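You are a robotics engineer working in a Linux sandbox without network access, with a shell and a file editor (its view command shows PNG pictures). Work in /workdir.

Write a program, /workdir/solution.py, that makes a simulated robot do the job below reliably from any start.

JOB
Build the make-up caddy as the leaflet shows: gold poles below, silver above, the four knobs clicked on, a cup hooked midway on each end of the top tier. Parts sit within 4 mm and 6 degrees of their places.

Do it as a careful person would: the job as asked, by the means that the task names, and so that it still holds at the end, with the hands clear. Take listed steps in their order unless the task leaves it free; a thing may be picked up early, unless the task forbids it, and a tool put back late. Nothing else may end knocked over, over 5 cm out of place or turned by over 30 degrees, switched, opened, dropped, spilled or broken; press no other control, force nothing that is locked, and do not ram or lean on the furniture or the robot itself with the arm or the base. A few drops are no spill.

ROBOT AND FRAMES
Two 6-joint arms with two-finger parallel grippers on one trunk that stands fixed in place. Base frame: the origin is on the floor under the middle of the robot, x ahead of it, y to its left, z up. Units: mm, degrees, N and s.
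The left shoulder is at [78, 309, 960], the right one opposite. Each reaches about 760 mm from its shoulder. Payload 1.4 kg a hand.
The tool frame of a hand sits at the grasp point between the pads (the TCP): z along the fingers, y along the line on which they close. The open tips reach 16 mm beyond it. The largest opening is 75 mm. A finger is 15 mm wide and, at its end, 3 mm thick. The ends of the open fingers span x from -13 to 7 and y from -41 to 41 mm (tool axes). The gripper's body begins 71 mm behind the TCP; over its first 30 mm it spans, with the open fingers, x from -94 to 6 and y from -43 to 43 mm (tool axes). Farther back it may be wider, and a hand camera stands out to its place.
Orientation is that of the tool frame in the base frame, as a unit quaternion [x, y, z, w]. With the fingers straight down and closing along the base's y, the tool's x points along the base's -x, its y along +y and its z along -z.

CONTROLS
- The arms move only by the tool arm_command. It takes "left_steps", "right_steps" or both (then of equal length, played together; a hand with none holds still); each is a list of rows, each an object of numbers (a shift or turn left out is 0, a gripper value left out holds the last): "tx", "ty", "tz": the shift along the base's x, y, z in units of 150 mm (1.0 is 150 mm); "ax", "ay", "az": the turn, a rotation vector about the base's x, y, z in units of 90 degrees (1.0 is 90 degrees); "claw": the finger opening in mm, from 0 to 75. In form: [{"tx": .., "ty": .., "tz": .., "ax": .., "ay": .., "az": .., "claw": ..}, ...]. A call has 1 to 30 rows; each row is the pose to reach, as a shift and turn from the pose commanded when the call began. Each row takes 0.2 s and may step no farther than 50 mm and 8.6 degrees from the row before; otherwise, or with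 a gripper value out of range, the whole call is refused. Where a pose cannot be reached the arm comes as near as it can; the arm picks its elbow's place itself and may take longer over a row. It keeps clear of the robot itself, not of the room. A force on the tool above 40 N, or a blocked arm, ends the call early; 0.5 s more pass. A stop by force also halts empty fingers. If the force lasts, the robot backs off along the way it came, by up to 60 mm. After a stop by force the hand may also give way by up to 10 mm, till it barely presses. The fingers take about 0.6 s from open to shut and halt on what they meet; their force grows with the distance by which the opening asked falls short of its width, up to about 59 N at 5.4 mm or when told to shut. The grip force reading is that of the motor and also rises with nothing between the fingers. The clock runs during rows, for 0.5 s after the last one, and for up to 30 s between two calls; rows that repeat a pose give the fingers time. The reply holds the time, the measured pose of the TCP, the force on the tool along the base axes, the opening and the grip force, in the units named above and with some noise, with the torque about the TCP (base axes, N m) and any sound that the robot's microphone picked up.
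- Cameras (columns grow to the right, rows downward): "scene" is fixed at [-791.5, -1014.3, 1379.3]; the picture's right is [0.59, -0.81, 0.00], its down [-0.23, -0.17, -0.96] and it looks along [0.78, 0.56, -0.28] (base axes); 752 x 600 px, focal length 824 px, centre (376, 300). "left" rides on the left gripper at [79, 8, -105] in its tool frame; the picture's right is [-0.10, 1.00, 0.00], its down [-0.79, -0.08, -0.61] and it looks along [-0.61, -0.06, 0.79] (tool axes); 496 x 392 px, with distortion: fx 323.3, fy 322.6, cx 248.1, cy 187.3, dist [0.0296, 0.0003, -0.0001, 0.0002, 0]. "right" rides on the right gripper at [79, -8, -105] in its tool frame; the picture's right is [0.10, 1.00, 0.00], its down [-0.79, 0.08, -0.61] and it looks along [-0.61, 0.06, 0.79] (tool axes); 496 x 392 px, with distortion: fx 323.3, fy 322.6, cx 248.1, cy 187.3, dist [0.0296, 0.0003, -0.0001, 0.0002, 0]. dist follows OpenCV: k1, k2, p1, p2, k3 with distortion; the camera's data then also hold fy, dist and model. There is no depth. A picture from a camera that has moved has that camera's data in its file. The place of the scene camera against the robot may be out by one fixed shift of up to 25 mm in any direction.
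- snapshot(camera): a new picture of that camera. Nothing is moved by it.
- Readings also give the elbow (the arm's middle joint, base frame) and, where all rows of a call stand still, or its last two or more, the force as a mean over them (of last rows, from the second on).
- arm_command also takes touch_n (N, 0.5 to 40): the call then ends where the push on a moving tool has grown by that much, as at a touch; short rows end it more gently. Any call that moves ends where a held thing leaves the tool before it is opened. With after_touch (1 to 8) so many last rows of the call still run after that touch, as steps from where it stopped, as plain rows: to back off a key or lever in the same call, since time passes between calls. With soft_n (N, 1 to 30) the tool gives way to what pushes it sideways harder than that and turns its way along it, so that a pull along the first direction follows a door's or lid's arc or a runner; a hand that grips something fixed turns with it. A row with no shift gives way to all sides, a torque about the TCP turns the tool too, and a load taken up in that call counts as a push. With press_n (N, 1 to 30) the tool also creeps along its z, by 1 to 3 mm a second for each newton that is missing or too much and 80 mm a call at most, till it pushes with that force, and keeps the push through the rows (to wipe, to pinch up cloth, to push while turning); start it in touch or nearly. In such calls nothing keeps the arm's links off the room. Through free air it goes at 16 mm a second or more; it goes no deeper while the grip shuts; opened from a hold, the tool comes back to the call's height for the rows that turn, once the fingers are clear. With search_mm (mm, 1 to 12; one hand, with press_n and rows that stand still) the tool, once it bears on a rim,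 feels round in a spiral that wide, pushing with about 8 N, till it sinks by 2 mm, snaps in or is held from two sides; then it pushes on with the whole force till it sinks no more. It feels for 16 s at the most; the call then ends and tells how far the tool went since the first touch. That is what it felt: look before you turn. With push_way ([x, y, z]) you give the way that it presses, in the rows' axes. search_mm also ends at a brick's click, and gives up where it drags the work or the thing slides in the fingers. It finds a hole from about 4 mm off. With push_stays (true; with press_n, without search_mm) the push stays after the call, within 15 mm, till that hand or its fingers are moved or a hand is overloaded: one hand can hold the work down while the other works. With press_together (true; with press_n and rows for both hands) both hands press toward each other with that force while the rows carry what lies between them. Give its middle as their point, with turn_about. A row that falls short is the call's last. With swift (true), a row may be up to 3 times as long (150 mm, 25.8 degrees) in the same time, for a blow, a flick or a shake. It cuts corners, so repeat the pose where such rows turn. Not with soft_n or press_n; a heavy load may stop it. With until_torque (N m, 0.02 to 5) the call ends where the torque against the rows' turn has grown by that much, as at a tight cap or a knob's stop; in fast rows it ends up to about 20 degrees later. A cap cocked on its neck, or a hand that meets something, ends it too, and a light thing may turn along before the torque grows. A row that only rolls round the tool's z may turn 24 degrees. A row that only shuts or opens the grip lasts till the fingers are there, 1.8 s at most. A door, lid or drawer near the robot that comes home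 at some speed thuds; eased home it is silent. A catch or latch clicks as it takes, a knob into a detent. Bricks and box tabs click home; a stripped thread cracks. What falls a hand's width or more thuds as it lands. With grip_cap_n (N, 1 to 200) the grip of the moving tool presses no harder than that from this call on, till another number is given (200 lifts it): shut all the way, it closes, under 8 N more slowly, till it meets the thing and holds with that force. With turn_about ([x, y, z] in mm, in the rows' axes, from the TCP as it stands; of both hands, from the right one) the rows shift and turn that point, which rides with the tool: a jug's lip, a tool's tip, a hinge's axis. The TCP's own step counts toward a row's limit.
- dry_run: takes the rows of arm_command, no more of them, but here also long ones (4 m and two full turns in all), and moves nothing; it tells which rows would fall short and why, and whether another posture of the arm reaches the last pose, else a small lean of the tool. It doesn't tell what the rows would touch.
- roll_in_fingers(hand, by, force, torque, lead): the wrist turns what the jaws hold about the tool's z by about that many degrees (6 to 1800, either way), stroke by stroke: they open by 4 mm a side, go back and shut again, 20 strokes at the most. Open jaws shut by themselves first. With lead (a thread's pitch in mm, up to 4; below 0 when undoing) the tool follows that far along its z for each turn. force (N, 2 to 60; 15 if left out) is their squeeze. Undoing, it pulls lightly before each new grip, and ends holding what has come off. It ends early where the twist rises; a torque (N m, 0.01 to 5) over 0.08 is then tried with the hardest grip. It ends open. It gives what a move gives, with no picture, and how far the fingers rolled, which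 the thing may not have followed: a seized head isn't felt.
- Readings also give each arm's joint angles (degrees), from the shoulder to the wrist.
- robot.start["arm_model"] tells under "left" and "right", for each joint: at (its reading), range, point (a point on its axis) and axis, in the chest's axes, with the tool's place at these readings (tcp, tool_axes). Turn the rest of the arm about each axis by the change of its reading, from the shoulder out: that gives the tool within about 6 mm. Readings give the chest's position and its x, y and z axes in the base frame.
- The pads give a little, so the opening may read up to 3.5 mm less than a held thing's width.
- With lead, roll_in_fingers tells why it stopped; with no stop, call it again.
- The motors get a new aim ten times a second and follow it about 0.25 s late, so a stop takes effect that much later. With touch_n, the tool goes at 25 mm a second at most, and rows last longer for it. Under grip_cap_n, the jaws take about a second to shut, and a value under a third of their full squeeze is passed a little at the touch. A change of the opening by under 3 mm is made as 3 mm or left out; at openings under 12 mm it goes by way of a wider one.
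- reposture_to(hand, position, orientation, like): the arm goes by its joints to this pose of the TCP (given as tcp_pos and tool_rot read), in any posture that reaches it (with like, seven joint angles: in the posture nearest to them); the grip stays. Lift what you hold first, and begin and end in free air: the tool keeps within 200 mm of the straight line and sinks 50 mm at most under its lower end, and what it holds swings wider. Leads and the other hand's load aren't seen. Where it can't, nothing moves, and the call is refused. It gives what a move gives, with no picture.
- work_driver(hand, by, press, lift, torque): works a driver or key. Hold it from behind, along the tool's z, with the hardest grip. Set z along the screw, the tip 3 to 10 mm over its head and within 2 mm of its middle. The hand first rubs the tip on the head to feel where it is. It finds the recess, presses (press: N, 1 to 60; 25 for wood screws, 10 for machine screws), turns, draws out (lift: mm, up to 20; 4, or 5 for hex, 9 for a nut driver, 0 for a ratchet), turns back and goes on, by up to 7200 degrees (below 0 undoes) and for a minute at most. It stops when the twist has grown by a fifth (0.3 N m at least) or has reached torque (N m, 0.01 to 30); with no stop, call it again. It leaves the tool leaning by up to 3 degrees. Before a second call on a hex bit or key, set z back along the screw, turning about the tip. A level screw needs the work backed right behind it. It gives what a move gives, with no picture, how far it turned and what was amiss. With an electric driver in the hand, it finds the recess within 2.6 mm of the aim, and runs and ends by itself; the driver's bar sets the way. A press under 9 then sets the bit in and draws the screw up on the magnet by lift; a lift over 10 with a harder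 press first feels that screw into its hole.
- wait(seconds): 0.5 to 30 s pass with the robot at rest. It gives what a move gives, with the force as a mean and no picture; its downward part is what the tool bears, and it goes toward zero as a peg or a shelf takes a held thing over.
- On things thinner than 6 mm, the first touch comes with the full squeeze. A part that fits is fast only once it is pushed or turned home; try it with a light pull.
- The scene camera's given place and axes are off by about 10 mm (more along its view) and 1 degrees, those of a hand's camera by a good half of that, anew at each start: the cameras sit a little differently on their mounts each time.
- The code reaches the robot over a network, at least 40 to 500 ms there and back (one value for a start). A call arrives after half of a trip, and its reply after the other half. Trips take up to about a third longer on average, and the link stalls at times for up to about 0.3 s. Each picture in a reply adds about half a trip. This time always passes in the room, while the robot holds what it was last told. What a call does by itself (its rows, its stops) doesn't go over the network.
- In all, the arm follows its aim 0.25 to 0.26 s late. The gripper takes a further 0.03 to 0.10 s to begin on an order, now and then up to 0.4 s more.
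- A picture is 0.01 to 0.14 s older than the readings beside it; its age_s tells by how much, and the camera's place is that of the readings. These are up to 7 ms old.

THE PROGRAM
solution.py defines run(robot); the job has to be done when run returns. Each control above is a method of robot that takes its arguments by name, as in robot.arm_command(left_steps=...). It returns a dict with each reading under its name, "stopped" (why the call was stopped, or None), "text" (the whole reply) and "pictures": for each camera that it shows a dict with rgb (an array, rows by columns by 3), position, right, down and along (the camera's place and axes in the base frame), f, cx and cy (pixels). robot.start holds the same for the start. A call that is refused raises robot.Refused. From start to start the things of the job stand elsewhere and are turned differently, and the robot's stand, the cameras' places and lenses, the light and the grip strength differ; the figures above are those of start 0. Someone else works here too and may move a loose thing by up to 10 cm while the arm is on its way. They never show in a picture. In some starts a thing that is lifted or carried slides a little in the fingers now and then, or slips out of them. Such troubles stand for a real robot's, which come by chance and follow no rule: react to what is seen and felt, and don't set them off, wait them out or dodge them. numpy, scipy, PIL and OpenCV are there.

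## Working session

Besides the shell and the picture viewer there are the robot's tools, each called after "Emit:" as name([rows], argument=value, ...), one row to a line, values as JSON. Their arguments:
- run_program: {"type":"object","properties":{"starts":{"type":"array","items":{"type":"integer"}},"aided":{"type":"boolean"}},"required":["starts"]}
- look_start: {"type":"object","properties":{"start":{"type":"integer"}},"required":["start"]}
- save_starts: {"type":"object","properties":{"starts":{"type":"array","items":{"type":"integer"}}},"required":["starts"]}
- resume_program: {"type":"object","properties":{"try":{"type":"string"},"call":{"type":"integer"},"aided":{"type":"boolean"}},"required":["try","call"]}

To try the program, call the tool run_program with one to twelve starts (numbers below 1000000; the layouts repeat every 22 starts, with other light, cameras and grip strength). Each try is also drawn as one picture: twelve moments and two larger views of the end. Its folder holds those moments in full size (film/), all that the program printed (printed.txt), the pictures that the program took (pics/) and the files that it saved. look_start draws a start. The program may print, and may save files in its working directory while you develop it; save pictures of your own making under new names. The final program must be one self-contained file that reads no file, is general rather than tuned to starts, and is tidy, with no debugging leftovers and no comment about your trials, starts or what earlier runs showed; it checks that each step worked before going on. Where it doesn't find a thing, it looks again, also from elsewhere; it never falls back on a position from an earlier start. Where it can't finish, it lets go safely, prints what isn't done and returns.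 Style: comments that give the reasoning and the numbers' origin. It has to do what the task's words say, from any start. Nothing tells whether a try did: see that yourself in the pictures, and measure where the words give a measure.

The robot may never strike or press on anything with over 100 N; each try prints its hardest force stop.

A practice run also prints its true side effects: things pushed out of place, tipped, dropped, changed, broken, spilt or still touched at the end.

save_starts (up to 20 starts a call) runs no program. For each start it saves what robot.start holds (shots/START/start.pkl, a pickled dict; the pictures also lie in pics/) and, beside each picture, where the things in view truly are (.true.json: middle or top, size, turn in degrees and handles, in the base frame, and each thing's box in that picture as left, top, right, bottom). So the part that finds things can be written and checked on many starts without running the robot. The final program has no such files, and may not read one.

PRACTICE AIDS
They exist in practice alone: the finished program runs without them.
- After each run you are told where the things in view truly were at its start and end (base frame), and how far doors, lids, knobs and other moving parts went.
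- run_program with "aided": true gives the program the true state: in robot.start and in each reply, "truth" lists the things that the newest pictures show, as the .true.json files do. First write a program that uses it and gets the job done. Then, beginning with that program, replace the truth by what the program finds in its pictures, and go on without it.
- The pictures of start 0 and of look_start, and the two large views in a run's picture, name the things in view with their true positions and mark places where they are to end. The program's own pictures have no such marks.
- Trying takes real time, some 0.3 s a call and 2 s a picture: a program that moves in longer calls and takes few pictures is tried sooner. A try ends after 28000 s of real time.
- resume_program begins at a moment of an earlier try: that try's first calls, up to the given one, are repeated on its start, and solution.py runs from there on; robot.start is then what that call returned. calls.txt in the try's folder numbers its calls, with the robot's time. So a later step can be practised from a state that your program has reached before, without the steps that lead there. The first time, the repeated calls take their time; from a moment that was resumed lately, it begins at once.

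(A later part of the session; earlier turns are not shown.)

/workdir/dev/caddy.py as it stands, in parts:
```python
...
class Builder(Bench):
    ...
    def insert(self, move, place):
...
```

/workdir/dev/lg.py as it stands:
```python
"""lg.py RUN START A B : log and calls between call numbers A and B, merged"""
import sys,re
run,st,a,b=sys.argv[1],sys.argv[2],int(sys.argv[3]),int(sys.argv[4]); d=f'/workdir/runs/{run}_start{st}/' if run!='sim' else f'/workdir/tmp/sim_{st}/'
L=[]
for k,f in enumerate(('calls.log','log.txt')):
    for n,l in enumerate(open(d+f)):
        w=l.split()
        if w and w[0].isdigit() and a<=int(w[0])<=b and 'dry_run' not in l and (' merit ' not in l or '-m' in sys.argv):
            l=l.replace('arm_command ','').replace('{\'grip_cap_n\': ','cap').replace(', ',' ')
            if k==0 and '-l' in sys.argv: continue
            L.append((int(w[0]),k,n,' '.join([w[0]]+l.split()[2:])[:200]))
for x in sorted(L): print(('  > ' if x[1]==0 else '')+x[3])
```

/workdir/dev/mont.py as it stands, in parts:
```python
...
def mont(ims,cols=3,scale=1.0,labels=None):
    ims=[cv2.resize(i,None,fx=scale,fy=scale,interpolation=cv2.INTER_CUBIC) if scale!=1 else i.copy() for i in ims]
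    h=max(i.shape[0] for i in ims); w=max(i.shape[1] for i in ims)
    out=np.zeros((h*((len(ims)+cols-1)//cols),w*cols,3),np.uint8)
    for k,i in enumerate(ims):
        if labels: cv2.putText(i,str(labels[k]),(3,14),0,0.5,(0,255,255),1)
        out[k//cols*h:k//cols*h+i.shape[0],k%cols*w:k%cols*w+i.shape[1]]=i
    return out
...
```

```bash
cd /workdir; python3 dev/lg.py 016 25 940 1030; ls runs/016_start25/ov | awk '$1>"0950" && $1<"1030"' | tr '\n' ' '
```

```text
940 look ((cup 0.69) (tier 0.85))
940 watched 31.00 175.92
940 gap 12 [0.6 8.6 26.1 -0.1 -0.3 -0.2] [-0.2 -0.9 0.4 0.0 -0.3 -0.3]
  > 941 left 2 [-0.7 -6.7 -9.0 0.1 0.3 0.2] [423.2 135.7 979.6] F [0.5 1.0 0.5] w 2.1 51.4
  > 942 left 1 [2.2 -0.0 -0.3 -0.1 -0.3 0.3] [426.1 135.8 978.8] F [-0.1 -0.2 -0.1] w 2.1 51.2
944 refit cup 0.50 182 0.58 178 1.90 13.55
944 look ((cup 0.57) (tier 0.82))
944 watched 20.00 165.00
944 gap 3 [1.9 2.4 16.6 0.2 -2.1 -0.7] [1.3 0.3 0.1 0.3 -2.2 -0.6]
  > 945 left 1 [-0.9 -0.3 0.2 -0.2 2.2 0.6] [427.2 135.3 979.7] F [-1.6 0.3 -1.0] w 2.1 51.2
  > 946 left 1 [-2.0 0.2 -0.5 -0.3 0.3 -0.5] [425.6 135.8 978.6] F [1.6 -0.3 -0.3] w 2.1 51.1
948 kept cup 0.58 182 0.58 181 1.57 0.45
948 look ((cup 0.58) (tier 0.82))
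948 watched 23.00 166.68
948 gap 3 [-0.4 1.8 15.4 -0.1 -0.0 0.1] [-0.9 -0.5 -1.0 -0.2 -0.0 -0.2]
  > 949 left 1 [0.4 0.1 1.7 0.1 0.0 -0.1] [425.3 136.0 978.5] F [-0.2 0.3 -1.9] w 2.1 51.0
  > 950 left 1 [0.5 -0.3 1.3 0.1 -0.1 -0.2] [426.3 135.2 981.1] F [-0.1 -0.3 -0.6] w 2.1 51.1
952 kept cup 0.58 180 0.60 183 1.55 4.25
952 look ((cup 0.57) (tier 0.81))
952 watched 22.00 174.98
952 gap 3 [0.7 1.3 18.7 -0.2 -0.2 -0.1] [0.2 -0.2 0.4 -0.2 -0.1 -0.1]
  > 953 left 1 [-0.8 0.5 -1.6 0.2 0.2 0.1] [425.3 135.3 979.6] F [1.0 0.0 -0.2] w 2.1 51.0
  > 954 left 2 [0.3 0.4 -5.0 0.1 -0.1 0.1] [424.6 136.6 974.8] F [0.7 -0.9 0.6] w 2.1 51.2
954 push [-0.9 1.0 -4.8 -0.1 0.2 0.0] 977.40 [0.7 -0.9 0.6] 0.17
  > 955 left 2 [0.9 -1.0 -4.9 0.1 -0.2 -0.0] [425.7 135.0 970.4] F [-0.2 -0.1 0.4] w 2.1 51.1
955 push [0.3 -0.6 -4.5 -0.1 0.1 -0.1] 972.97 [-0.2 -0.1 0.4] 0.71
  > 956 left 2 [-0.2 -0.0 -5.0 0.1 -0.1 0.1] [425.1 134.8 964.8] F [0.6 -1.0 0.6] w 2.1 50.8
956 push [-0.3 -0.1 -5.7 -0.1 -0.1 -0.1] 967.33 [0.6 -1.0 0.6] 0.08
  > 957 left 2 [0.4 -1.2 -5.0 0.1 0.1 0.1] [427.5 132.8 963.2] F [-0.6 0.8 1.4] w 2.1 51.2
957 push [2.1 -0.8 -1.7 -0.2 -0.5 0.1] 965.66 [-0.6 0.8 1.4] 3.47
  > 958 left 2 [-2.1 0.8 -5.0 0.2 0.5 -0.1] [430.4 131.9 962.1] F [-0.1 0.9 5.2] w 2.1 51.2
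958 push [5.0 -1.6 -1.3 -0.5 -1.6 0.2] 964.43 [-0.1 0.9 5.2] 7.35
  > 959 left 2 [0.8 -0.6 9.2 -0.5 -0.3 -0.1] [426.2 134.7 964.7] F [0.1 -0.2 -0.4] w 2.1 51.1
959 eased [1.0 1.2 1.9 0.1 0.0 0.2] [0.1 -0.2 -0.4] True
  > 960 left 3 [0.0 0.0 0.0 0.0 0.0 0.0] 20.0 cap200} [425.4 133.8 964.5] F [-0.5 0.3 0.4] w 19.9 0.1
  > 961 left 5 [0.4 0.3 48.4 0.0 -0.0 0.0] [426.1 133.7 1011.1] F [-0.1 -0.3 -1.5] w 19.9 0.1
963 kept cup 0.79 146 0.80 142 0.71 2.15
963 look ((cup 0.77))
963 seated [0.9 -0.5 -0.8 -2.7 0.1 -1.0]
964 done cup 1 cpu 238.14
964 == cup 2
964 direct (2.10) right
  > 965 right 3 [0.0 0.0 0.0 0.0 0.0 0.0] 64.0 cap200} [422.4 4.4 1061.2] F [-1.5 -1.5 -0.5] w 64.0 0.1
  > 967 right 17 [71.8 -232.2 -235.0 6.2 -21.2 -94.2] [495.3 -226.9 825.6] F [0.1 0.1 1.5] w 64.0 0.0
968 look ((cup 0.61))
968 pick cup [2.3 0.4 -0.0 0.1 -0.0 -0.4]
  > 969 right 3 [2.7 0.1 -12.0 0.5 -0.4 -0.4] [497.1 -227.3 813.2] F [-1.8 -0.4 -0.1] w 64.0 0.2
  > 970 right 3 [0.7 0.6 -12.0 0.2 -0.3 -0.1] [499.2 -227.0 801.9] F [0.3 -0.2 0.5] w 64.0 0.1
  > 971 right 1 [-1.5 0.3 -4.1 0.1 0.0 -0.0] [497.0 -227.3 798.1] F [-0.6 -0.3 0.7] w 64.0 0.1
972 look ((cup 0.78))
972 pick cup [2.4 0.4 0.0 0.1 0.0 -0.0]
  > 973 right 3 [1.1 -0.2 -12.0 0.3 0.2 0.4] [497.2 -227.8 785.8] F [-0.5 0.0 -0.1] w 64.0 0.0
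  > 974 right 2 [0.5 0.4 -10.1 -0.0 0.0 0.2] [498.8 -227.1 776.4] F [0.1 -0.3 1.3] w 64.0 0.1
  > 975 right 1 [-1.1 -0.3 -0.7 -0.1 0.4 0.0] [497.7 -227.4 775.4] F [0.8 -0.3 -0.7] w 64.0 0.0
975 at [-0.0 0.0 0.3 -0.2 -0.1 0.0] [0.8 -0.3 -0.7]
  > 976 right 3 [0.0 0.0 0.0 0.0 0.0 0.0] 0.0 cap20} [497.5 -227.3 774.9] F [0.1 -0.6 -0.4] w 44.1 18.0
976 width 44.10 44.40
  > 977 right 5 [0.4 -0.1 50.8 0.0 0.0 -0.0] [497.8 -228.1 823.8] F [-0.4 -0.6 -0.9] w 44.1 18.0
978 look ((cup 0.74))
978 held [-1.1 -0.3 -0.8 -0.7 -2.2 1.2] 44.10
978 watch -0.07 235 [-201.1 82.0 129.3] False
  > 980 left 7 [-88.0 -203.4 41.2 -8.1 9.0 -16.3] [337.7 -69.3 1054.6] F [-0.9 2.2 -1.2] w 19.9 0.0
  > 981 left 3 [0.0 0.0 0.0 0.0 0.0 0.0] 75.0 cap200} [337.4 -70.0 1054.8] F [0.3 -0.1 -0.3] w 74.9 0.1
982 look ((tier 0.68))
  > 984 right 23 [-57.7 102.7 173.2 2.3 2.5 117.5] [441.5 -125.8 1000.0] F [-1.0 0.1 0.1] w 44.1 18.6
986 kept cup 0.57 139 0.55 138 1.29 -3.33
986 look ((cup 0.56) (tier 0.75))
986 hover [-0.4 -0.3 -1.1 -0.8 -1.8 1.3]
  > 987 right 3 [-4.0 3.9 -12.0 0.6 -0.1 -0.2] [436.4 -122.2 984.9] F [1.7 0.1 0.0] w 44.1 18.6
  > 988 right 2 [1.1 0.2 -10.8 0.5 -0.3 -0.3] [437.5 -121.2 976.6] F [0.0 0.8 1.0] w 44.1 18.4
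  > 989 right 1 [0.1 -0.8 -2.5 -0.4 0.1 -0.2] [436.6 -121.8 972.7] F [1.1 -0.6 -0.1] w 44.1 18.3
991 look ((cup 0.59) (tier 0.67))
991 watched 22.95 148.80
991 gap 12 [-0.5 -7.6 23.5 0.5 0.1 0.2] [0.0 1.0 -1.1 0.3 -0.1 0.4]
  > 992 right 2 [0.6 5.7 -6.6 -0.6 -0.1 -0.2] [437.7 -116.3 967.2] F [-1.4 0.2 -0.6] w 44.1 18.8
  > 993 right 1 [-0.3 0.5 -1.4 -0.2 0.1 -0.3] [437.2 -115.6 964.2] F [1.7 -0.2 -0.4] w 44.1 18.1
995 refit base 0.55 585 0.77 593 3.30 121.05
995 look ((cup 0.55) (tier 0.60))
995 watched 13.67 124.93
995 gap 3 [0.3 -6.3 14.7 0.9 -0.1 -0.1] [0.5 -4.6 -0.7 0.8 -0.3 0.0]
  > 996 right 1 [-0.1 4.6 2.3 -0.9 0.1 0.1] [437.6 -112.1 965.5] F [-0.5 -1.5 -0.9] w 44.1 18.4
  > 997 right 1 [-0.4 0.9 0.9 0.3 -0.0 0.2] [437.4 -111.7 965.8] F [0.5 -1.0 -0.3] w 44.1 17.6
999 refit base 0.52 559 0.79 580 3.09 151.23
999 look ((cup 0.65) (tier 0.67))
999 watched 21.00 143.70
999 gap 3 [0.2 -7.1 15.7 0.5 -0.2 0.3] [-0.1 -4.5 -0.7 0.7 -0.4 0.3]
  > 1000 right 1 [0.1 5.2 1.3 -0.5 0.2 -0.3] [436.7 -108.8 966.9] F [-1.6 -3.3 -1.6] w 44.1 18.5
  > 1001 right 1 [0.8 2.2 -0.0 0.4 -0.3 0.1] [436.9 -107.2 967.4] F [-1.4 -3.5 0.7] w 44.1 18.0
1003 refit base 0.35 578 0.76 580 3.20 236.05
1003 look ((cup 0.68) (tier 0.69))
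1003 watched 21.00 129.74
1003 gap 3 [-0.2 -6.9 16.0 0.2 -0.0 0.1] [0.4 -4.1 -1.5 0.6 -0.3 0.2]
  > 1004 right 1 [0.4 4.9 1.0 -0.2 -0.0 -0.1] [437.4 -102.6 968.4] F [-1.0 -3.0 1.2] w 44.1 18.4
  > 1005 right 2 [0.0 0.4 -5.0 -0.3 -0.1 -0.3] [438.3 -101.7 964.4] F [-0.1 -4.2 2.2] w 44.1 18.2
1005 push [0.8 0.5 -3.9 0.0 -0.4 -0.2] 968.64 [-0.1 -4.2 2.2] 1.03
  > 1006 right 2 [-0.8 -0.5 -4.9 -0.0 0.4 0.2] [437.9 -102.0 960.8] F [1.0 -3.4 0.4] w 44.1 18.5
1006 push [0.4 0.2 -3.6 -0.0 -0.3 -0.2] 965.06 [1.0 -3.4 0.4] 2.34
  > 1007 right 2 [-0.4 -0.2 -4.9 0.0 0.3 0.2] [437.0 -101.8 954.8] F [0.1 -3.2 1.1] w 44.1 18.4
1007 push [-0.5 0.4 -6.0 -0.0 -0.2 -0.2] 959.06 [0.1 -3.2 1.1] 1.25
  > 1008 right 2 [0.3 1.6 -5.0 0.0 0.2 0.2] [437.3 -100.9 950.7] F [0.3 -4.9 0.9] w 44.1 18.2
1008 push [-0.0 -0.6 -4.1 -0.1 0.3 0.1] 954.92 [0.3 -4.9 0.9] 2.12
  > 1009 right 2 [0.0 0.7 -5.0 0.1 -0.3 -0.1] [437.6 -100.2 945.1] F [0.4 -4.2 1.8] w 44.1 18.5
1009 push [0.3 0.1 -5.5 -0.1 -0.0 0.2] 949.37 [0.4 -4.2 1.8] 1.57
  > 1010 right 1 [0.8 0.4 1.8 -0.2 -0.6 -0.5] [438.0 -100.2 944.5] F [0.9 -2.7 -0.8] w 44.1 17.9
1010 eased [0.6 0.0 -6.7 -0.0 0.0 -0.3] [0.9 -2.7 -0.8] False
1010 missed [0.6 0.0 -6.7 -0.0 0.0 -0.3] [0.9 -2.7 -0.8]
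  > 1011 right 3 [0.3 -0.1 34.7 0.0 -0.0 0.0] [438.4 -99.0 976.5] F [0.7 -2.4 -1.3] w 44.1 17.8
1013 kept base 0.39 618 0.41 610 0.82 14.04
1013 look ((cup 0.72) (tier 0.16))
1013 TROUBLE cup 2 the tier is not where it was
1014 done cup 2 cpu 252.16
  > 1015 right 2 [0.2 -0.1 21.8 0.0 -0.0 0.0] [439.0 -99.1 999.1] F [-1.0 -2.0 -1.1] w 44.1 18.1
  > 1017 left 11 [-43.4 -39.6 -145.9 -6.5 11.8 50.9] [294.2 -108.2 908.9] F [-0.8 1.5 0.2] w 74.9 0.0
  > 1020 left 8 [1.9 95.4 64.9 -5.7 16.9 -1.4] [296.5 -14.5 971.8] F [-0.1 -0.1 -0.4] w 74.9 0.0
  > 1023 left 7 [55.3 -26.0 65.6 -19.9 18.4 23.3] [351.8 -38.4 1037.4] F [2.0 -1.2 0.9] w 74.9 0.1
  > 1026 left 18 [-7.1 157.8 -49.8 13.4 -32.0 -88.8] [344.3 117.4 989.2] F [-1.7 0.3 -1.1] w 74.9 0.1
  > 1029 left 19 [181.8 19.2 6.3 9.3 -13.9 -99.0] [526.0 137.5 996.1] F [-2.7 0.7 -1.0] w 74.9 0.1
0952.jpg 0963.jpg 0968.jpg 0972.jpg 0978.jpg 0982.jpg 0986.jpg 0991.jpg 0995.jpg 0999.jpg 1003.jpg 1013.jpg 
```

```bash
cd /workdir; cat dev/mont.py; python3 dev/mont.py 1 1 runs/016_start25/ov/0991.jpg runs/016_start25/ov/0995.jpg
```

```text
import sys,cv2,numpy as np,glob
def mont(ims,cols=3,scale=1.0,labels=None):
    ims=[cv2.resize(i,None,fx=scale,fy=scale,interpolation=cv2.INTER_CUBIC) if scale!=1 else i.copy() for i in ims]
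    h=max(i.shape[0] for i in ims); w=max(i.shape[1] for i in ims)
    out=np.zeros((h*((len(ims)+cols-1)//cols),w*cols,3),np.uint8)
    for k,i in enumerate(ims):
        if labels: cv2.putText(i,str(labels[k]),(3,14),0,0.5,(0,255,255),1)
        out[k//cols*h:k//cols*h+i.shape[0],k%cols*w:k%cols*w+i.shape[1]]=i
    return out
if __name__=='__main__':
    fs=sys.argv[3:]
    ims=[cv2.imread(f) for f in fs]
    ims=[cv2.rotate(i,cv2.ROTATE_180) if i.shape[0]==392 else i for i in ims]
    cv2.imwrite('/workdir/tmp/m.png',mont(ims,int(sys.argv[1]),float(sys.argv[2]),[f.split('/')[-1][:-4] for f in fs]))
```

View /workdir/tmp/m.png

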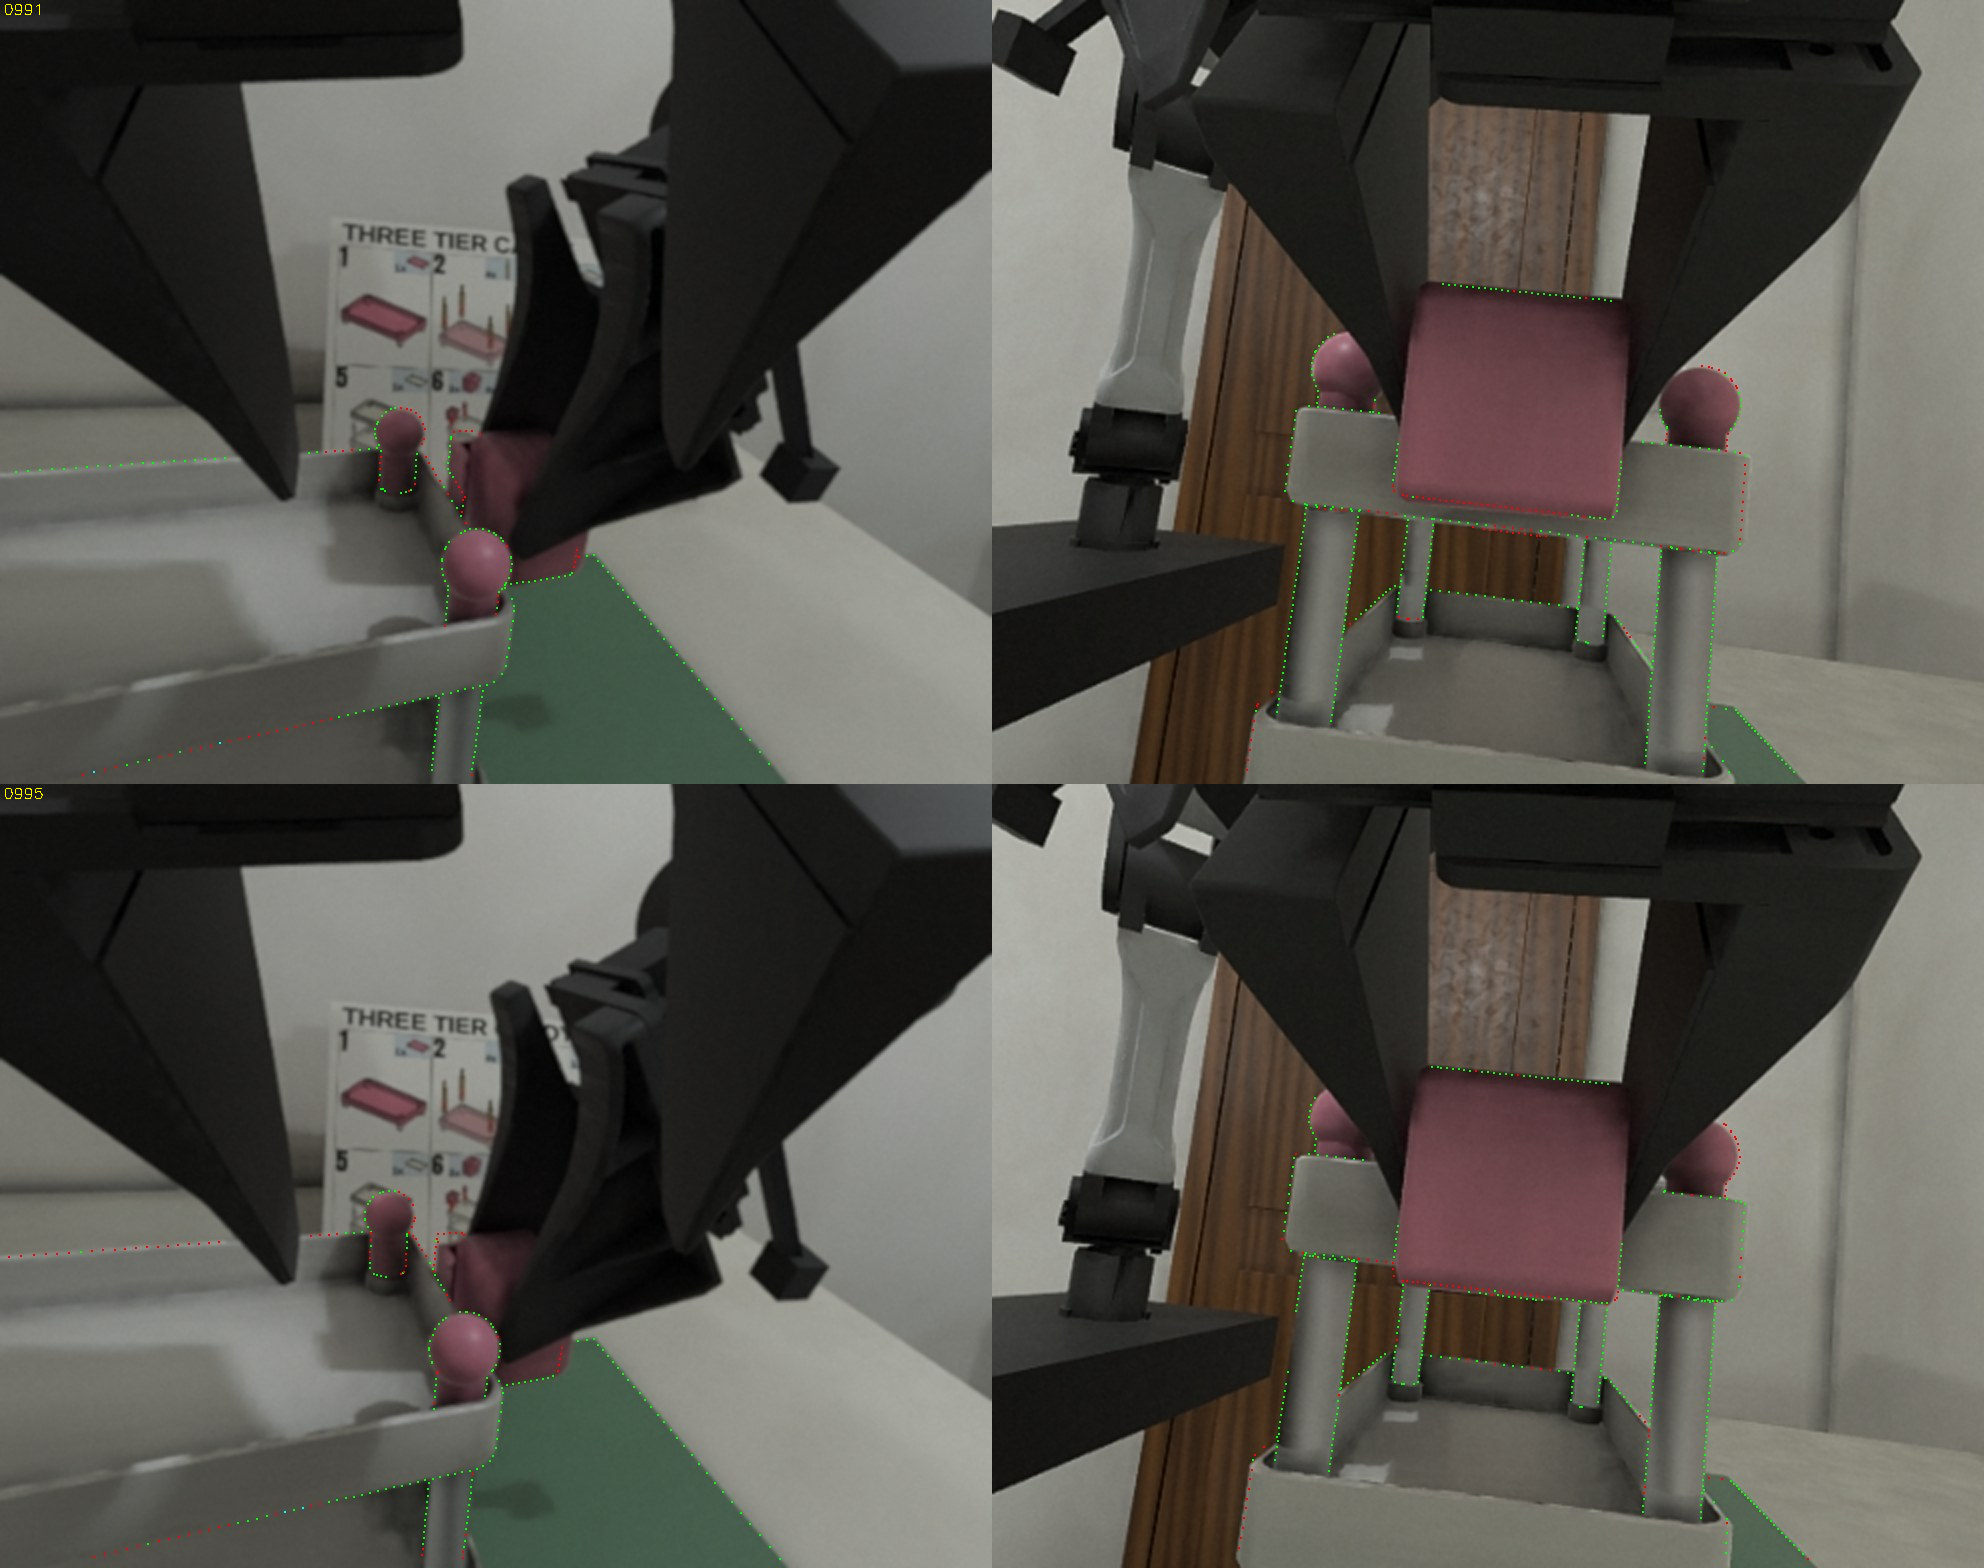

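```bash
cd /workdir; python3 - <<'E'
import cv2,numpy as np,sys
sys.path.insert(0,'dev')
from mont import mont
ims=[]
for n in ('0986','0991','0995','0999','1003'):
    im=cv2.imread(f'runs/016_start25/ov/{n}.jpg')
    ims.append(cv2.resize(im[330:650,340:640],None,fx=2,fy=2,interpolation=cv2.INTER_CUBIC))
im=cv2.imread('runs/016_start25/ov/0972.jpg'); print(im.shape)
ims.append(cv2.resize(im[200:700,250:750],(600,600)))
cv2.imwrite('tmp/m.png',mont(ims,3))
E
```

```text
(784, 992, 3)
```

View /workdir/tmp/m.png

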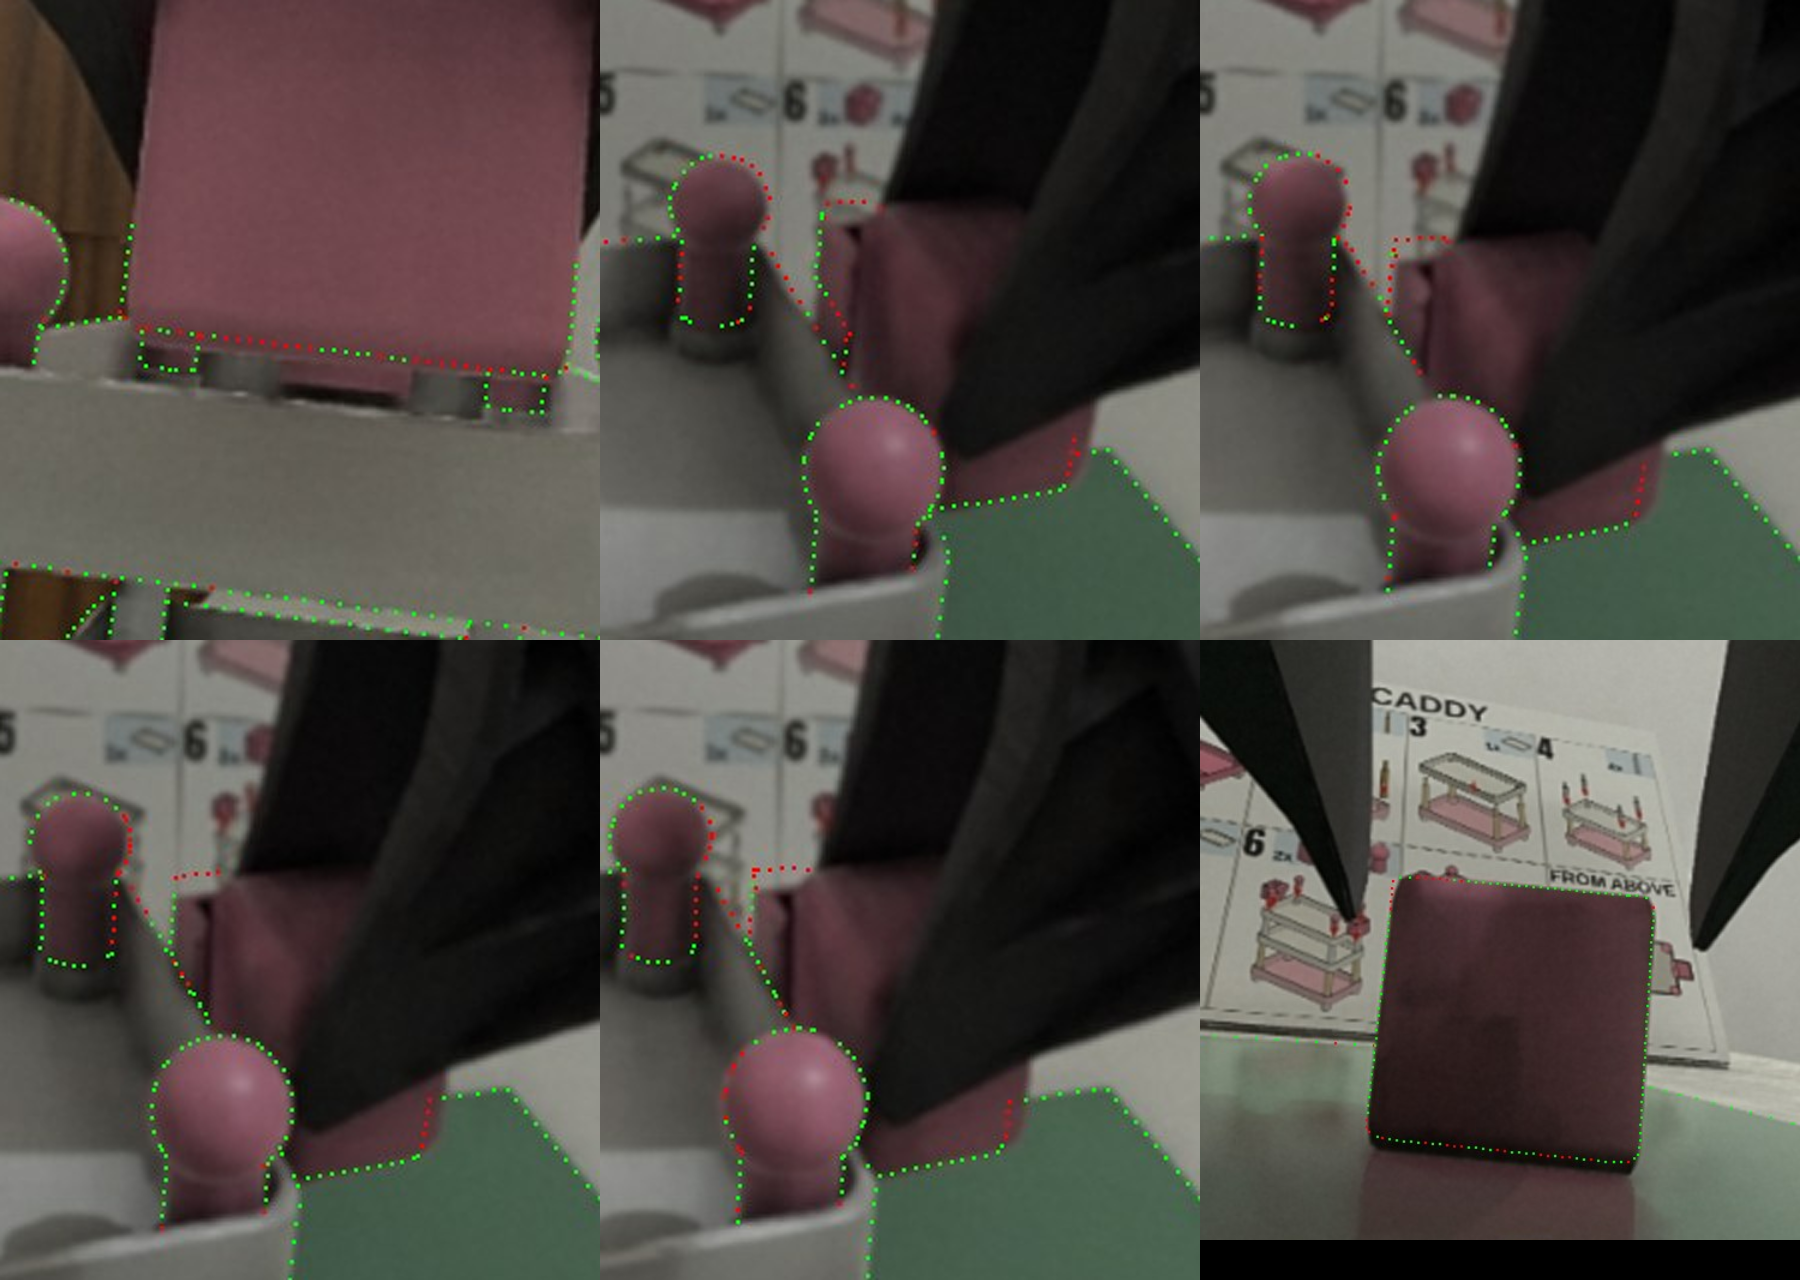

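```bash
cd /workdir; grep -n "cup" runs/016_start25/truth.log | sed -e 's/| [a-z]* \[[^|]*//g' | head -3; python3 - <<'E'
import re
for l in open('/workdir/runs/016_start25/truth.log'):
    p=l.strip().split('|'); print(p[0],[x for x in p[1:] if 'cup' in x])
E
python3 dev/lg.py 016 25 0 140 -l | grep -v "find knob\|find tier\|find base" | head -90
```

```text
1:74 survey 
2:81 base 
3:184 base 
74 survey  [' cup [632 132 776] y61 t0 ', ' cup [458 -168 776] y116 t0 ']
81 base  [' cup [632 132 776] y61 t0 ', ' cup [458 -168 776] y116 t0 ']
184 base  [' cup [632 132 776] y61 t0 ', ' cup [498 -228 776] y126 t90 ']
236 gold pole 1  [' cup [632 132 776] y61 t0 ', ' cup [498 -228 776] y127 t90 ']
313 gold pole 2  [' cup [632 132 776] y61 t0 ', ' cup [498 -228 776] y127 t90 ']
356 gold pole 3  [' cup [632 132 776] y61 t0 ', ' cup [498 -228 776] y127 t90 ']
407 gold pole 4  [' cup [632 132 776] y61 t0 ', ' cup [498 -228 776] y126 t90 ']
447 lower tier  [' cup [632 132 776] y61 t0 ', ' cup [498 -228 776] y114 t90 ']
487 silver pole 1  [' cup [632 132 776] y61 t0 ', ' cup [498 -228 776] y116 t90 ']
537 silver pole 2  [' cup [632 132 776] y61 t0 ', ' cup [498 -228 776] y117 t90 ']
581 silver pole 3  [' cup [632 132 776] y61 t0 ', ' cup [498 -228 776] y117 t90 ']
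631 silver pole 4  [' cup [632 132 776] y61 t0 ', ' cup [498 -228 776] y117 t90 ']
675 upper tier  [' cup [632 132 776] y61 t0 ', ' cup [498 -228 776] y96 t90 ']
718 knob 1  [' cup [632 132 776] y61 t0 ', ' cup [498 -228 776] y96 t90 ']
763 knob 2  [' cup [632 132 776] y61 t0 ', ' cup [498 -228 776] y96 t90 ']
809 knob 3  [' cup [632 132 776] y61 t0 ', ' cup [498 -229 776] y96 t90 ']
885 knob 4  [' cup [632 132 776] y61 t0 ', ' cup [498 -229 776] y95 t90 ']
964 cup 1  [' cup [423 114 948] y-177 t3 ', ' cup [498 -229 776] y92 t90 ']
1014 cup 2  [' cup [422 133 946] y-176 t9 ', ' cup [436 -100 975] y-79 t90 ']
1131 cup 2  [' cup [421 135 946] y-176 t10 ', ' cup [439 -94 990] y-86 t90 ']
1177 cup 2  [' cup [422 123 946] y-176 t8 ', ' cup [587 -152 779] y179 t100 ']
1215 cup 2  [' cup [422 124 946] y-176 t8 ', ' cup [561 -155 776] y-168 t90 ']
1249 cup 2  [' cup [422 124 946] y-176 t8 ', ' cup [524 -157 776] y168 t90 ']
1289 cup 2  [' cup [422 124 946] y-176 t8 ', ' cup [454 -159 776] y97 t90 ']
1365 cup 2  [' cup [420 143 945] y-176 t11 ', ' cup [439 -87 993] y-86 t90 ']
1439 cup 2  [' cup [420 136 946] y-175 t8 ', ' cup [442 -96 974] y-83 t90 ']
1491 inspection  [' cup [422 120 948] y-175 t3 ', ' cup [265 -429 1008] y156 t91 ']
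1505 letting go  [' cup [422 120 948] y-175 t3 ', ' cup [533 -228 776] y-178 t90 ']
1508 leaving  [' cup [422 120 948] y-175 t3 ', ' cup [533 -228 776] y-178 t90 ']
1511 leaving  [' cup [422 120 948] y-175 t3 ', ' cup [533 -228 776] y-178 t90 ']
6 fingers left (0.90 0.90 0.90 0.89 0.91 0.90 0.92) [-9.6 -2.3 13.3 0.2 0.7 -0.2]
12 fingers right (0.91 0.90 0.91 0.87 0.30 0.27 0.33) [9.1 6.1 0.9 0.4 0.4 0.0]
62 mat [508.4 58.9 754.2 0.0 0.0 3.1] (0.75 1574) ([0.1 0.3 0.1 0.0 -0.1 -0.2] [-0.1 0.2 -0.1 -1.9 0.7 -2.7])
62 find cup 0.70 [638.3 132.9 755.1]
62 find cup 0.49 [444.6 -180.0 777.5]
73 closer 0.52 [456.7 -144.8 776.3]
74 done survey cpu 43.51
74 == base
74 site [430.6 4.7 754.3] 0.67
74 prepare cup [634.3 134.9 777.4] False 0.33
74 prepare cup [462.4 -166.8 777.2] False inf
74 detour 4.62 right [498.0 -197.1 754.3]
80 kept cup 0.48 119 0.48 121 0.26 -0.31
80 look ((cup 0.48))
80 TROUBLE base the cup is not where it was
81 done base cpu 45.87
101 kept cup 0.57 366 0.58 366 1.07 -1.50
101 review silver pole 0.87 None
101 review silver pole 0.92 None
101 review silver pole 0.93 None
101 review silver pole 0.90 None
101 review base 0.87 None
101 review tier 0.88 None
101 review cup 0.57 None
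101 review knob 0.86 None
101 == base
101 site [430.6 4.6 754.3] 0.67
101 prepare cup [634.3 134.8 777.3] False 0.33
101 prepare cup [462.3 -166.9 777.4] False inf
101 detour 5.08 right [498.3 -227.0 754.3]
105 kept cup 0.48 120 0.48 120 0.15 0.01
105 look ((cup 0.48))
105 pick cup [0.1 0.4 0.0 -0.0 -0.0 0.7]
109 kept cup 0.47 143 0.46 143 0.76 -2.47
109 look ((cup 0.48))
109 pick cup [0.3 0.3 0.0 -0.0 -0.1 0.7]
111 at [0.4 -0.4 0.2 0.0 0.3 0.1] [-1.3 -0.4 0.0]
112 width 40.90 42.10
114 look ((cup 0.63))
114 held [1.4 0.2 -2.8 0.4 0.8 -0.4] 40.90
117 kept cup 0.56 153 0.55 151 0.00 -0.09
122 kept cup 0.39 151 0.43 142 0.53 6.07
123 push [-0.4 0.0 -5.3 0.6 0.1 0.2] 798.66 [-0.5 0.5 0.6] -0.17
124 push [-0.8 0.5 -2.4 0.6 0.1 0.2] 796.35 [-1.7 -2.1 4.5] 2.54
125 push [-0.7 2.0 -1.3 1.0 0.3 -0.1] 795.06 [-3.0 -3.3 7.5] 6.26
125 down [-0.9 2.7 1.2 1.0 0.3 -0.1] [-3.0 -3.3 7.5]
129 kept cup 0.48 133 0.49 132 0.54 1.50
129 look ((cup 0.48))
129 rests [0.2 2.1 -0.0 0.1 0.1 -5.0]
129 prepare knob [385.5 -18.9 764.6] True inf
129 detour 1.53 left [513.6 401.9 761.9]
133 look ((knob 0.84))
133 pick knob [-0.9 -0.3 0.1 0.1 -0.1 0.0]
136 refit knob 0.82 97 0.90 97 0.75 7.00
136 look ((knob 0.86))
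136 pick knob [-1.5 -0.3 0.1 0.2 -0.3 0.1]
138 at [-0.2 0.1 -0.4 -0.1 -0.1 -0.2] [0.6 0.8 2.6]
139 width 19.20 21
```

```bash
cd /workdir; python3 dev/lg.py 016 26 60 150 | grep -v "find knob\|find tier\|find base" | head -120; python3 - <<'E'
for l in open('/workdir/runs/016_start26/truth.log'):
    p=l.strip().split('|'); print(p[0],[x for x in p[1:] if 'cup' in x])
E
```

```text
  > 61 left 26 [23.4 94.9 9.4 -18.1 39.2 160.7] [545.1 135.9 951.9] F [-2.1 0.7 -0.5] w 74.4 0.1
62 mat [539.1 -59.9 754.6 -0.0 0.0 2.4] (0.72 1495) ([0.1 0.5 0.2 3.3 0.2 0.8] [-0.1 0.2 0.2 1.2 0.0 1.3])
62 find cup 0.75 [690.4 51.3 755.0]
62 find cup 0.82 [393.8 -357.1 754.7]
  > 64 left 16 [-103.2 -291.5 -83.2 37.0 -31.5 -83.7] [440.6 -155.0 867.1] F [2.1 -3.3 -0.7] w 74.4 0.0
  > 67 right 6 [26.5 149.2 -92.8 -18.4 3.0 18.8] [579.6 -172.8 890.2] F [1.8 0.4 0.6] w 75.0 0.0
69 dry run says no
  > 71 left 21 [-170.5 583.9 145.3 -10.2 41.1 48.6] [273.3 429.6 1014.6] F [1.0 0.3 0.3] w 74.4 0.1
  > 73 right 30 [-3.4 -95.4 -28.8 14.5 15.6 -158.1] [573.8 -269.9 858.7] F [-2.2 -0.1 -0.7] w 75.0 0.0
  > 75 right 3 [11.7 3.1 -1.0 0.4 -2.7 16.2] [584.5 -266.5 857.1] F [3.8 1.1 -0.1] w 75.0 0.2
76 closer 0.68 [543.4 -200.4 763.1]
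77 done survey cpu 31.27
77 == base
77 site [436.6 -9.1 754.6] 1.21
77 prepare cup [692.7 52.8 777.9] False inf
77 detour 45.09 left [546.3 106.3 754.6]
  > 78 left 3 [0.0 0.0 0.0 0.0 0.0 0.0] 66.0 cap200} [272.6 429.0 1013.9] F [0.0 -0.3 0.0] w 65.4 0.0
  > 80 left 18 [424.2 -380.7 -153.2 -10.3 -59.2 -63.3] [698.0 48.9 861.5] F [-3.5 1.9 -0.1] w 65.4 0.0
81 look ((cup 0.70))
81 pick cup [0.4 -0.9 -0.1 -0.1 0.3 0.3]
  > 82 left 3 [1.9 -0.6 -12.0 -0.1 0.3 0.2] [698.6 47.5 848.8] F [-3.5 0.3 0.7] w 65.4 0.1
  > 83 left 3 [1.2 0.5 -12.0 -0.2 0.0 0.4] [698.7 47.1 836.3] F [3.8 -1.3 -0.5] w 65.4 0.0
  > 84 left 1 [1.0 0.9 -4.0 -0.2 -0.1 0.1] [698.5 48.5 831.0] F [-1.3 0.2 1.0] w 65.4 0.1
85 refit cup 0.68 172 0.86 172 1.52 31.52
85 look ((cup 0.84))
85 pick cup [0.8 -2.1 0.0 -0.5 1.3 0.5]
  > 86 left 3 [2.1 -2.0 -12.0 -0.6 0.7 -0.1] [702.9 47.8 821.8] F [0.7 0.6 -0.2] w 65.4 0.1
  > 87 left 2 [-2.3 -1.3 -11.2 0.1 0.9 0.1] [699.9 47.0 808.8] F [0.9 0.8 -0.3] w 65.4 0.0
  > 88 left 1 [0.6 -0.5 1.8 0.2 -0.3 -0.1] [701.8 45.3 810.7] F [3.1 -0.7 0.3] w 65.4 0.0
  > 89 left 1 [-1.0 0.8 -0.1 0.1 0.0 -0.0] [698.0 46.7 806.1] F [3.6 -0.5 0.1] w 65.4 0.0
  > 90 left 1 [1.2 -0.1 2.2 -0.0 -0.5 0.0] [699.4 46.4 808.7] F [3.3 -1.3 -1.5] w 65.4 0.1
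  > 91 left 1 [0.5 0.0 0.9 0.1 -0.2 0.0] [702.8 45.0 815.5] F [1.3 -0.5 -0.7] w 65.4 0.1
91 at [-2.6 1.5 -4.7 0.4 0.6 -0.0] [1.3 -0.5 -0.7]
91 TROUBLE base the hand does not get down to the cup
92 done base cpu 33.06
  > 93 left 3 [0.0 0.0 0.0 0.0 0.0 0.0] 66.0 cap200} [702.1 45.6 814.0] F [1.5 -0.7 0.4] w 65.4 0.1
  > 94 left 4 [-0.2 0.5 46.8 0.0 -0.0 0.0] [701.6 45.3 859.6] F [-0.9 -0.1 -0.9] w 65.4 0.0
  > 96 left 6 [-83.7 124.8 38.2 10.6 22.2 1.8] [616.5 172.6 899.3] F [2.3 -0.4 0.3] w 65.4 0.1
  > 97 left 3 [0.0 0.0 0.0 0.0 0.0 0.0] 75.0 cap200} [618.9 172.0 902.3] F [-3.9 0.6 -0.4] w 74.4 0.1
  > 100 left 11 [-9.8 102.5 41.6 17.3 -23.7 -56.0] [605.8 273.6 937.2] F [2.3 0.9 0.7] w 74.4 0.1
  > 103 left 10 [-16.4 -131.0 63.9 51.1 -13.7 -19.9] [589.3 142.2 1001.6] F [0.9 -0.9 0.6] w 74.4 0.0
  > 106 left 24 [-65.5 -75.2 -90.0 -75.1 -18.2 135.6] [525.3 68.2 912.1] F [2.3 -1.2 0.4] w 74.4 0.0
  > 109 right 8 [1.2 176.6 45.2 19.6 -4.1 -37.5] [586.9 -90.8 902.2] F [-0.6 -0.5 0.0] w 75.0 0.2
  > 112 right 8 [-18.5 -2.2 -12.7 16.2 9.1 -37.8] [567.9 -91.3 889.7] F [3.0 1.1 0.0] w 75.0 0.0
113 review base 0.90 None
113 review tier 0.92 None
113 review cup 0.82 None
113 == base
113 site [437.1 -8.9 754.5] 1.22
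113 prepare cup [693.1 52.3 777.9] False inf
113 detour 8.41 left [575.4 127.8 754.5]
  > 114 left 3 [0.0 0.0 0.0 0.0 0.0 0.0] 66.0 cap200} [525.4 68.2 911.9] F [1.6 -0.7 0.5] w 65.4 0.1
  > 116 left 11 [172.5 -19.9 -50.8 2.9 -32.5 -57.4] [695.9 47.4 862.0] F [-3.0 1.9 -0.2] w 65.4 0.1
117 look ((cup 0.71))
117 pick cup [1.0 -0.3 -0.2 0.1 0.1 0.1]
  > 118 left 3 [5.3 1.1 -12.0 0.5 -0.6 -0.1] [705.0 47.9 855.0] F [-3.7 0.6 -0.2] w 65.4 0.1
  > 119 left 3 [-3.8 0.6 -12.0 0.3 1.0 0.4] [698.3 48.6 836.6] F [-1.4 0.1 -0.1] w 65.4 0.1
  > 120 left 1 [2.7 -0.2 -4.1 -0.3 -0.9 0.4] [700.1 49.1 831.9] F [3.5 -1.2 -1.0] w 65.4 0.1
121 refit cup 0.71 172 0.87 171 1.05 27.90
121 look ((cup 0.85))
121 pick cup [1.6 -1.5 0.0 0.1 0.7 0.1]
  > 122 left 3 [2.0 -2.7 -12.0 -0.3 0.3 0.1] [705.4 46.1 825.4] F [-4.1 1.3 -0.1] w 65.4 0.2
  > 123 left 3 [-3.5 0.3 -12.0 0.3 1.1 -0.0] [702.0 46.5 812.9] F [-2.6 0.5 0.5] w 65.4 0.1
  > 124 left 1 [-0.2 -0.1 -1.5 -0.1 -0.4 -0.1] [699.1 47.4 805.7] F [-1.0 -0.6 -0.9] w 65.4 0.1
  > 125 left 1 [1.9 -0.7 4.0 -0.2 -0.7 -0.1] [700.9 47.7 809.0] F [0.2 -0.7 -0.7] w 65.4 0.2
  > 126 left 1 [0.4 -0.7 1.2 -0.1 -0.1 -0.1] [704.5 45.1 817.7] F [-4.2 1.2 0.0] w 65.4 0.0
  > 127 left 1 [-1.4 0.6 -3.2 0.2 0.5 0.0] [701.2 45.9 811.9] F [-3.3 1.3 0.0] w 65.4 0.0
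127 at [0.4 0.5 -0.5 -0.0 0.2 -0.0] [-3.3 1.3 0.0]
  > 128 left 3 [0.0 0.0 0.0 0.0 0.0 0.0] 0.0 cap20} [702.2 45.6 811.3] F [-1.6 0.3 -0.1] w 42.0 15.7
128 width 42.00 43.43
  > 129 left 5 [-0.2 0.5 50.2 0.0 -0.0 0.0] [700.6 46.3 860.1] F [2.1 -0.5 -1.4] w 15.0 0.1 stopped in row 5 (left hand): the held thing left the tool; the commanded pose is now the measured one
129 TROUBLE base the left arm was stopped: stopped in row 5 (left hand): the held thing left the tool; the commanded pose is now the measured one
130 done base cpu 39.53
  > 132 right 4 [-61.7 74.7 20.6 -3.9 -1.5 -13.5] [505.3 -16.4 908.1] F [0.3 0.7 0.1] w 75.0 0.1
  > 135 right 5 [98.1 -86.8 -10.2 -11.8 0.1 17.2] [605.4 -102.9 903.7] F [-3.6 -1.6 -1.1] w 75.0 0.0
  > 138 right 3 [10.3 59.9 -21.0 6.0 -2.7 7.6] [613.5 -44.0 880.4] F [-3.1 -1.1 -1.4] w 75.0 0.0
  > 141 right 8 [-10.9 -141.7 2.9 -12.3 -1.6 42.8] [603.2 -184.7 880.1] F [2.4 0.8 0.7] w 75.0 0.1
  > 144 left 18 [-430.7 384.6 148.8 11.1 59.3 62.3] [272.2 430.5 1011.3] F [1.4 0.4 0.8] w 0.0 0.1
144 TROUBLE base the cup slipped out of the left hand
145 done base cpu 40.15
  > 147 left 9 [31.2 -47.9 -99.6 2.3 3.5 -47.7] [301.8 380.6 913.5] F [0.7 -0.2 -1.0] w 0.0 0.0
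  > 148 left 3 [0.0 0.0 0.0 0.0 0.0 0.0] 75.0 cap200} [301.6 382.1 913.5] F [-0.4 0.2 0.0] w 74.7 0.0
77 survey  [' cup [699 53 776] y-55 t0 ', ' cup [399 -360 776] y-179 t0 ']
92 base  [' cup [699 53 776] y-55 t0 ', ' cup [399 -360 776] y-179 t0 ']
130 base  [' cup [713 51 774] y-45 t17 ', ' cup [399 -360 776] y-179 t0 ']
145 base  [' cup [713 51 774] y-45 t17 ', ' cup [399 -360 776] y-179 t0 ']
267 base  [' cup [713 51 774] y-45 t17 ', ' cup [399 -360 776] y-179 t0 ']
317 gold pole 1  [' cup [713 51 774] y-45 t17 ', ' cup [399 -360 776] y-179 t0 ']
359 gold pole 2  [' cup [713 51 774] y-45 t17 ', ' cup [399 -360 776] y-179 t0 ']
401 gold pole 3  [' cup [713 51 774] y-45 t17 ', ' cup [399 -360 776] y-179 t0 ']
451 gold pole 4  [' cup [713 51 774] y-45 t17 ', ' cup [399 -360 776] y-179 t0 ']
515 lower tier  [' cup [713 51 774] y-45 t17 ', ' cup [399 -360 776] y-179 t0 ']
565 silver pole 1  [' cup [713 51 774] y-45 t17 ', ' cup [399 -360 776] y-179 t0 ']
617 silver pole 2  [' cup [713 51 774] y-45 t17 ', ' cup [399 -360 776] y-179 t0 ']
664 silver pole 3  [' cup [713 51 774] y-45 t17 ', ' cup [399 -360 776] y-179 t0 ']
711 silver pole 4  [' cup [713 51 774] y-45 t17 ', ' cup [399 -360 776] y-179 t0 ']
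757 upper tier  [' cup [713 51 774] y-45 t17 ', ' cup [399 -360 776] y-179 t0 ']
798 knob 1  [' cup [714 51 774] y-45 t17 ', ' cup [399 -360 776] y-179 t0 ']
810 knob 2  [' cup [714 51 774] y-45 t17 ', ' cup [399 -360 776] y-179 t0 ']
890 knob 2  [' cup [714 51 774] y-45 t17 ', ' cup [399 -360 776] y-179 t0 ']
935 knob 3  [' cup [714 51 774] y-45 t17 ', ' cup [399 -360 776] y-179 t0 ']
1018 knob 4  [' cup [714 51 774] y-45 t17 ', ' cup [399 -360 776] y-179 t0 ']
1019 cup 1  [' cup [714 51 774] y-45 t17 ', ' cup [399 -360 776] y-179 t0 ']
1020 cup 1  [' cup [714 51 774] y-45 t17 ', ' cup [399 -360 776] y-179 t0 ']
1021 cup 1  [' cup [714 51 774] y-45 t17 ', ' cup [399 -360 776] y-179 t0 ']
1022 cup 1  [' cup [714 51 774] y-45 t17 ', ' cup [399 -360 776] y-179 t0 ']
1023 cup 1  [' cup [714 51 774] y-45 t17 ', ' cup [399 -360 776] y-179 t0 ']
1024 cup 1  [' cup [714 51 774] y-45 t17 ', ' cup [399 -360 776] y-179 t0 ']
1025 cup 1  [' cup [714 51 774] y-45 t17 ', ' cup [399 -360 776] y-179 t0 ']
1026 cup 1  [' cup [714 51 774] y-45 t17 ', ' cup [399 -360 776] y-179 t0 ']
1079 cup 2  [' cup [714 51 774] y-45 t17 ', ' cup [450 -120 948] y2 t3 ']
1093 inspection  [' cup [714 51 774] y-45 t17 ', ' cup [450 -120 948] y2 t3 ']
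1096 leaving  [' cup [714 51 774] y-45 t17 ', ' cup [450 -120 948] y2 t3 ']
1099 leaving  [' cup [714 51 774] y-45 t17 ', ' cup [450 -120 948] y2 t3 ']
```

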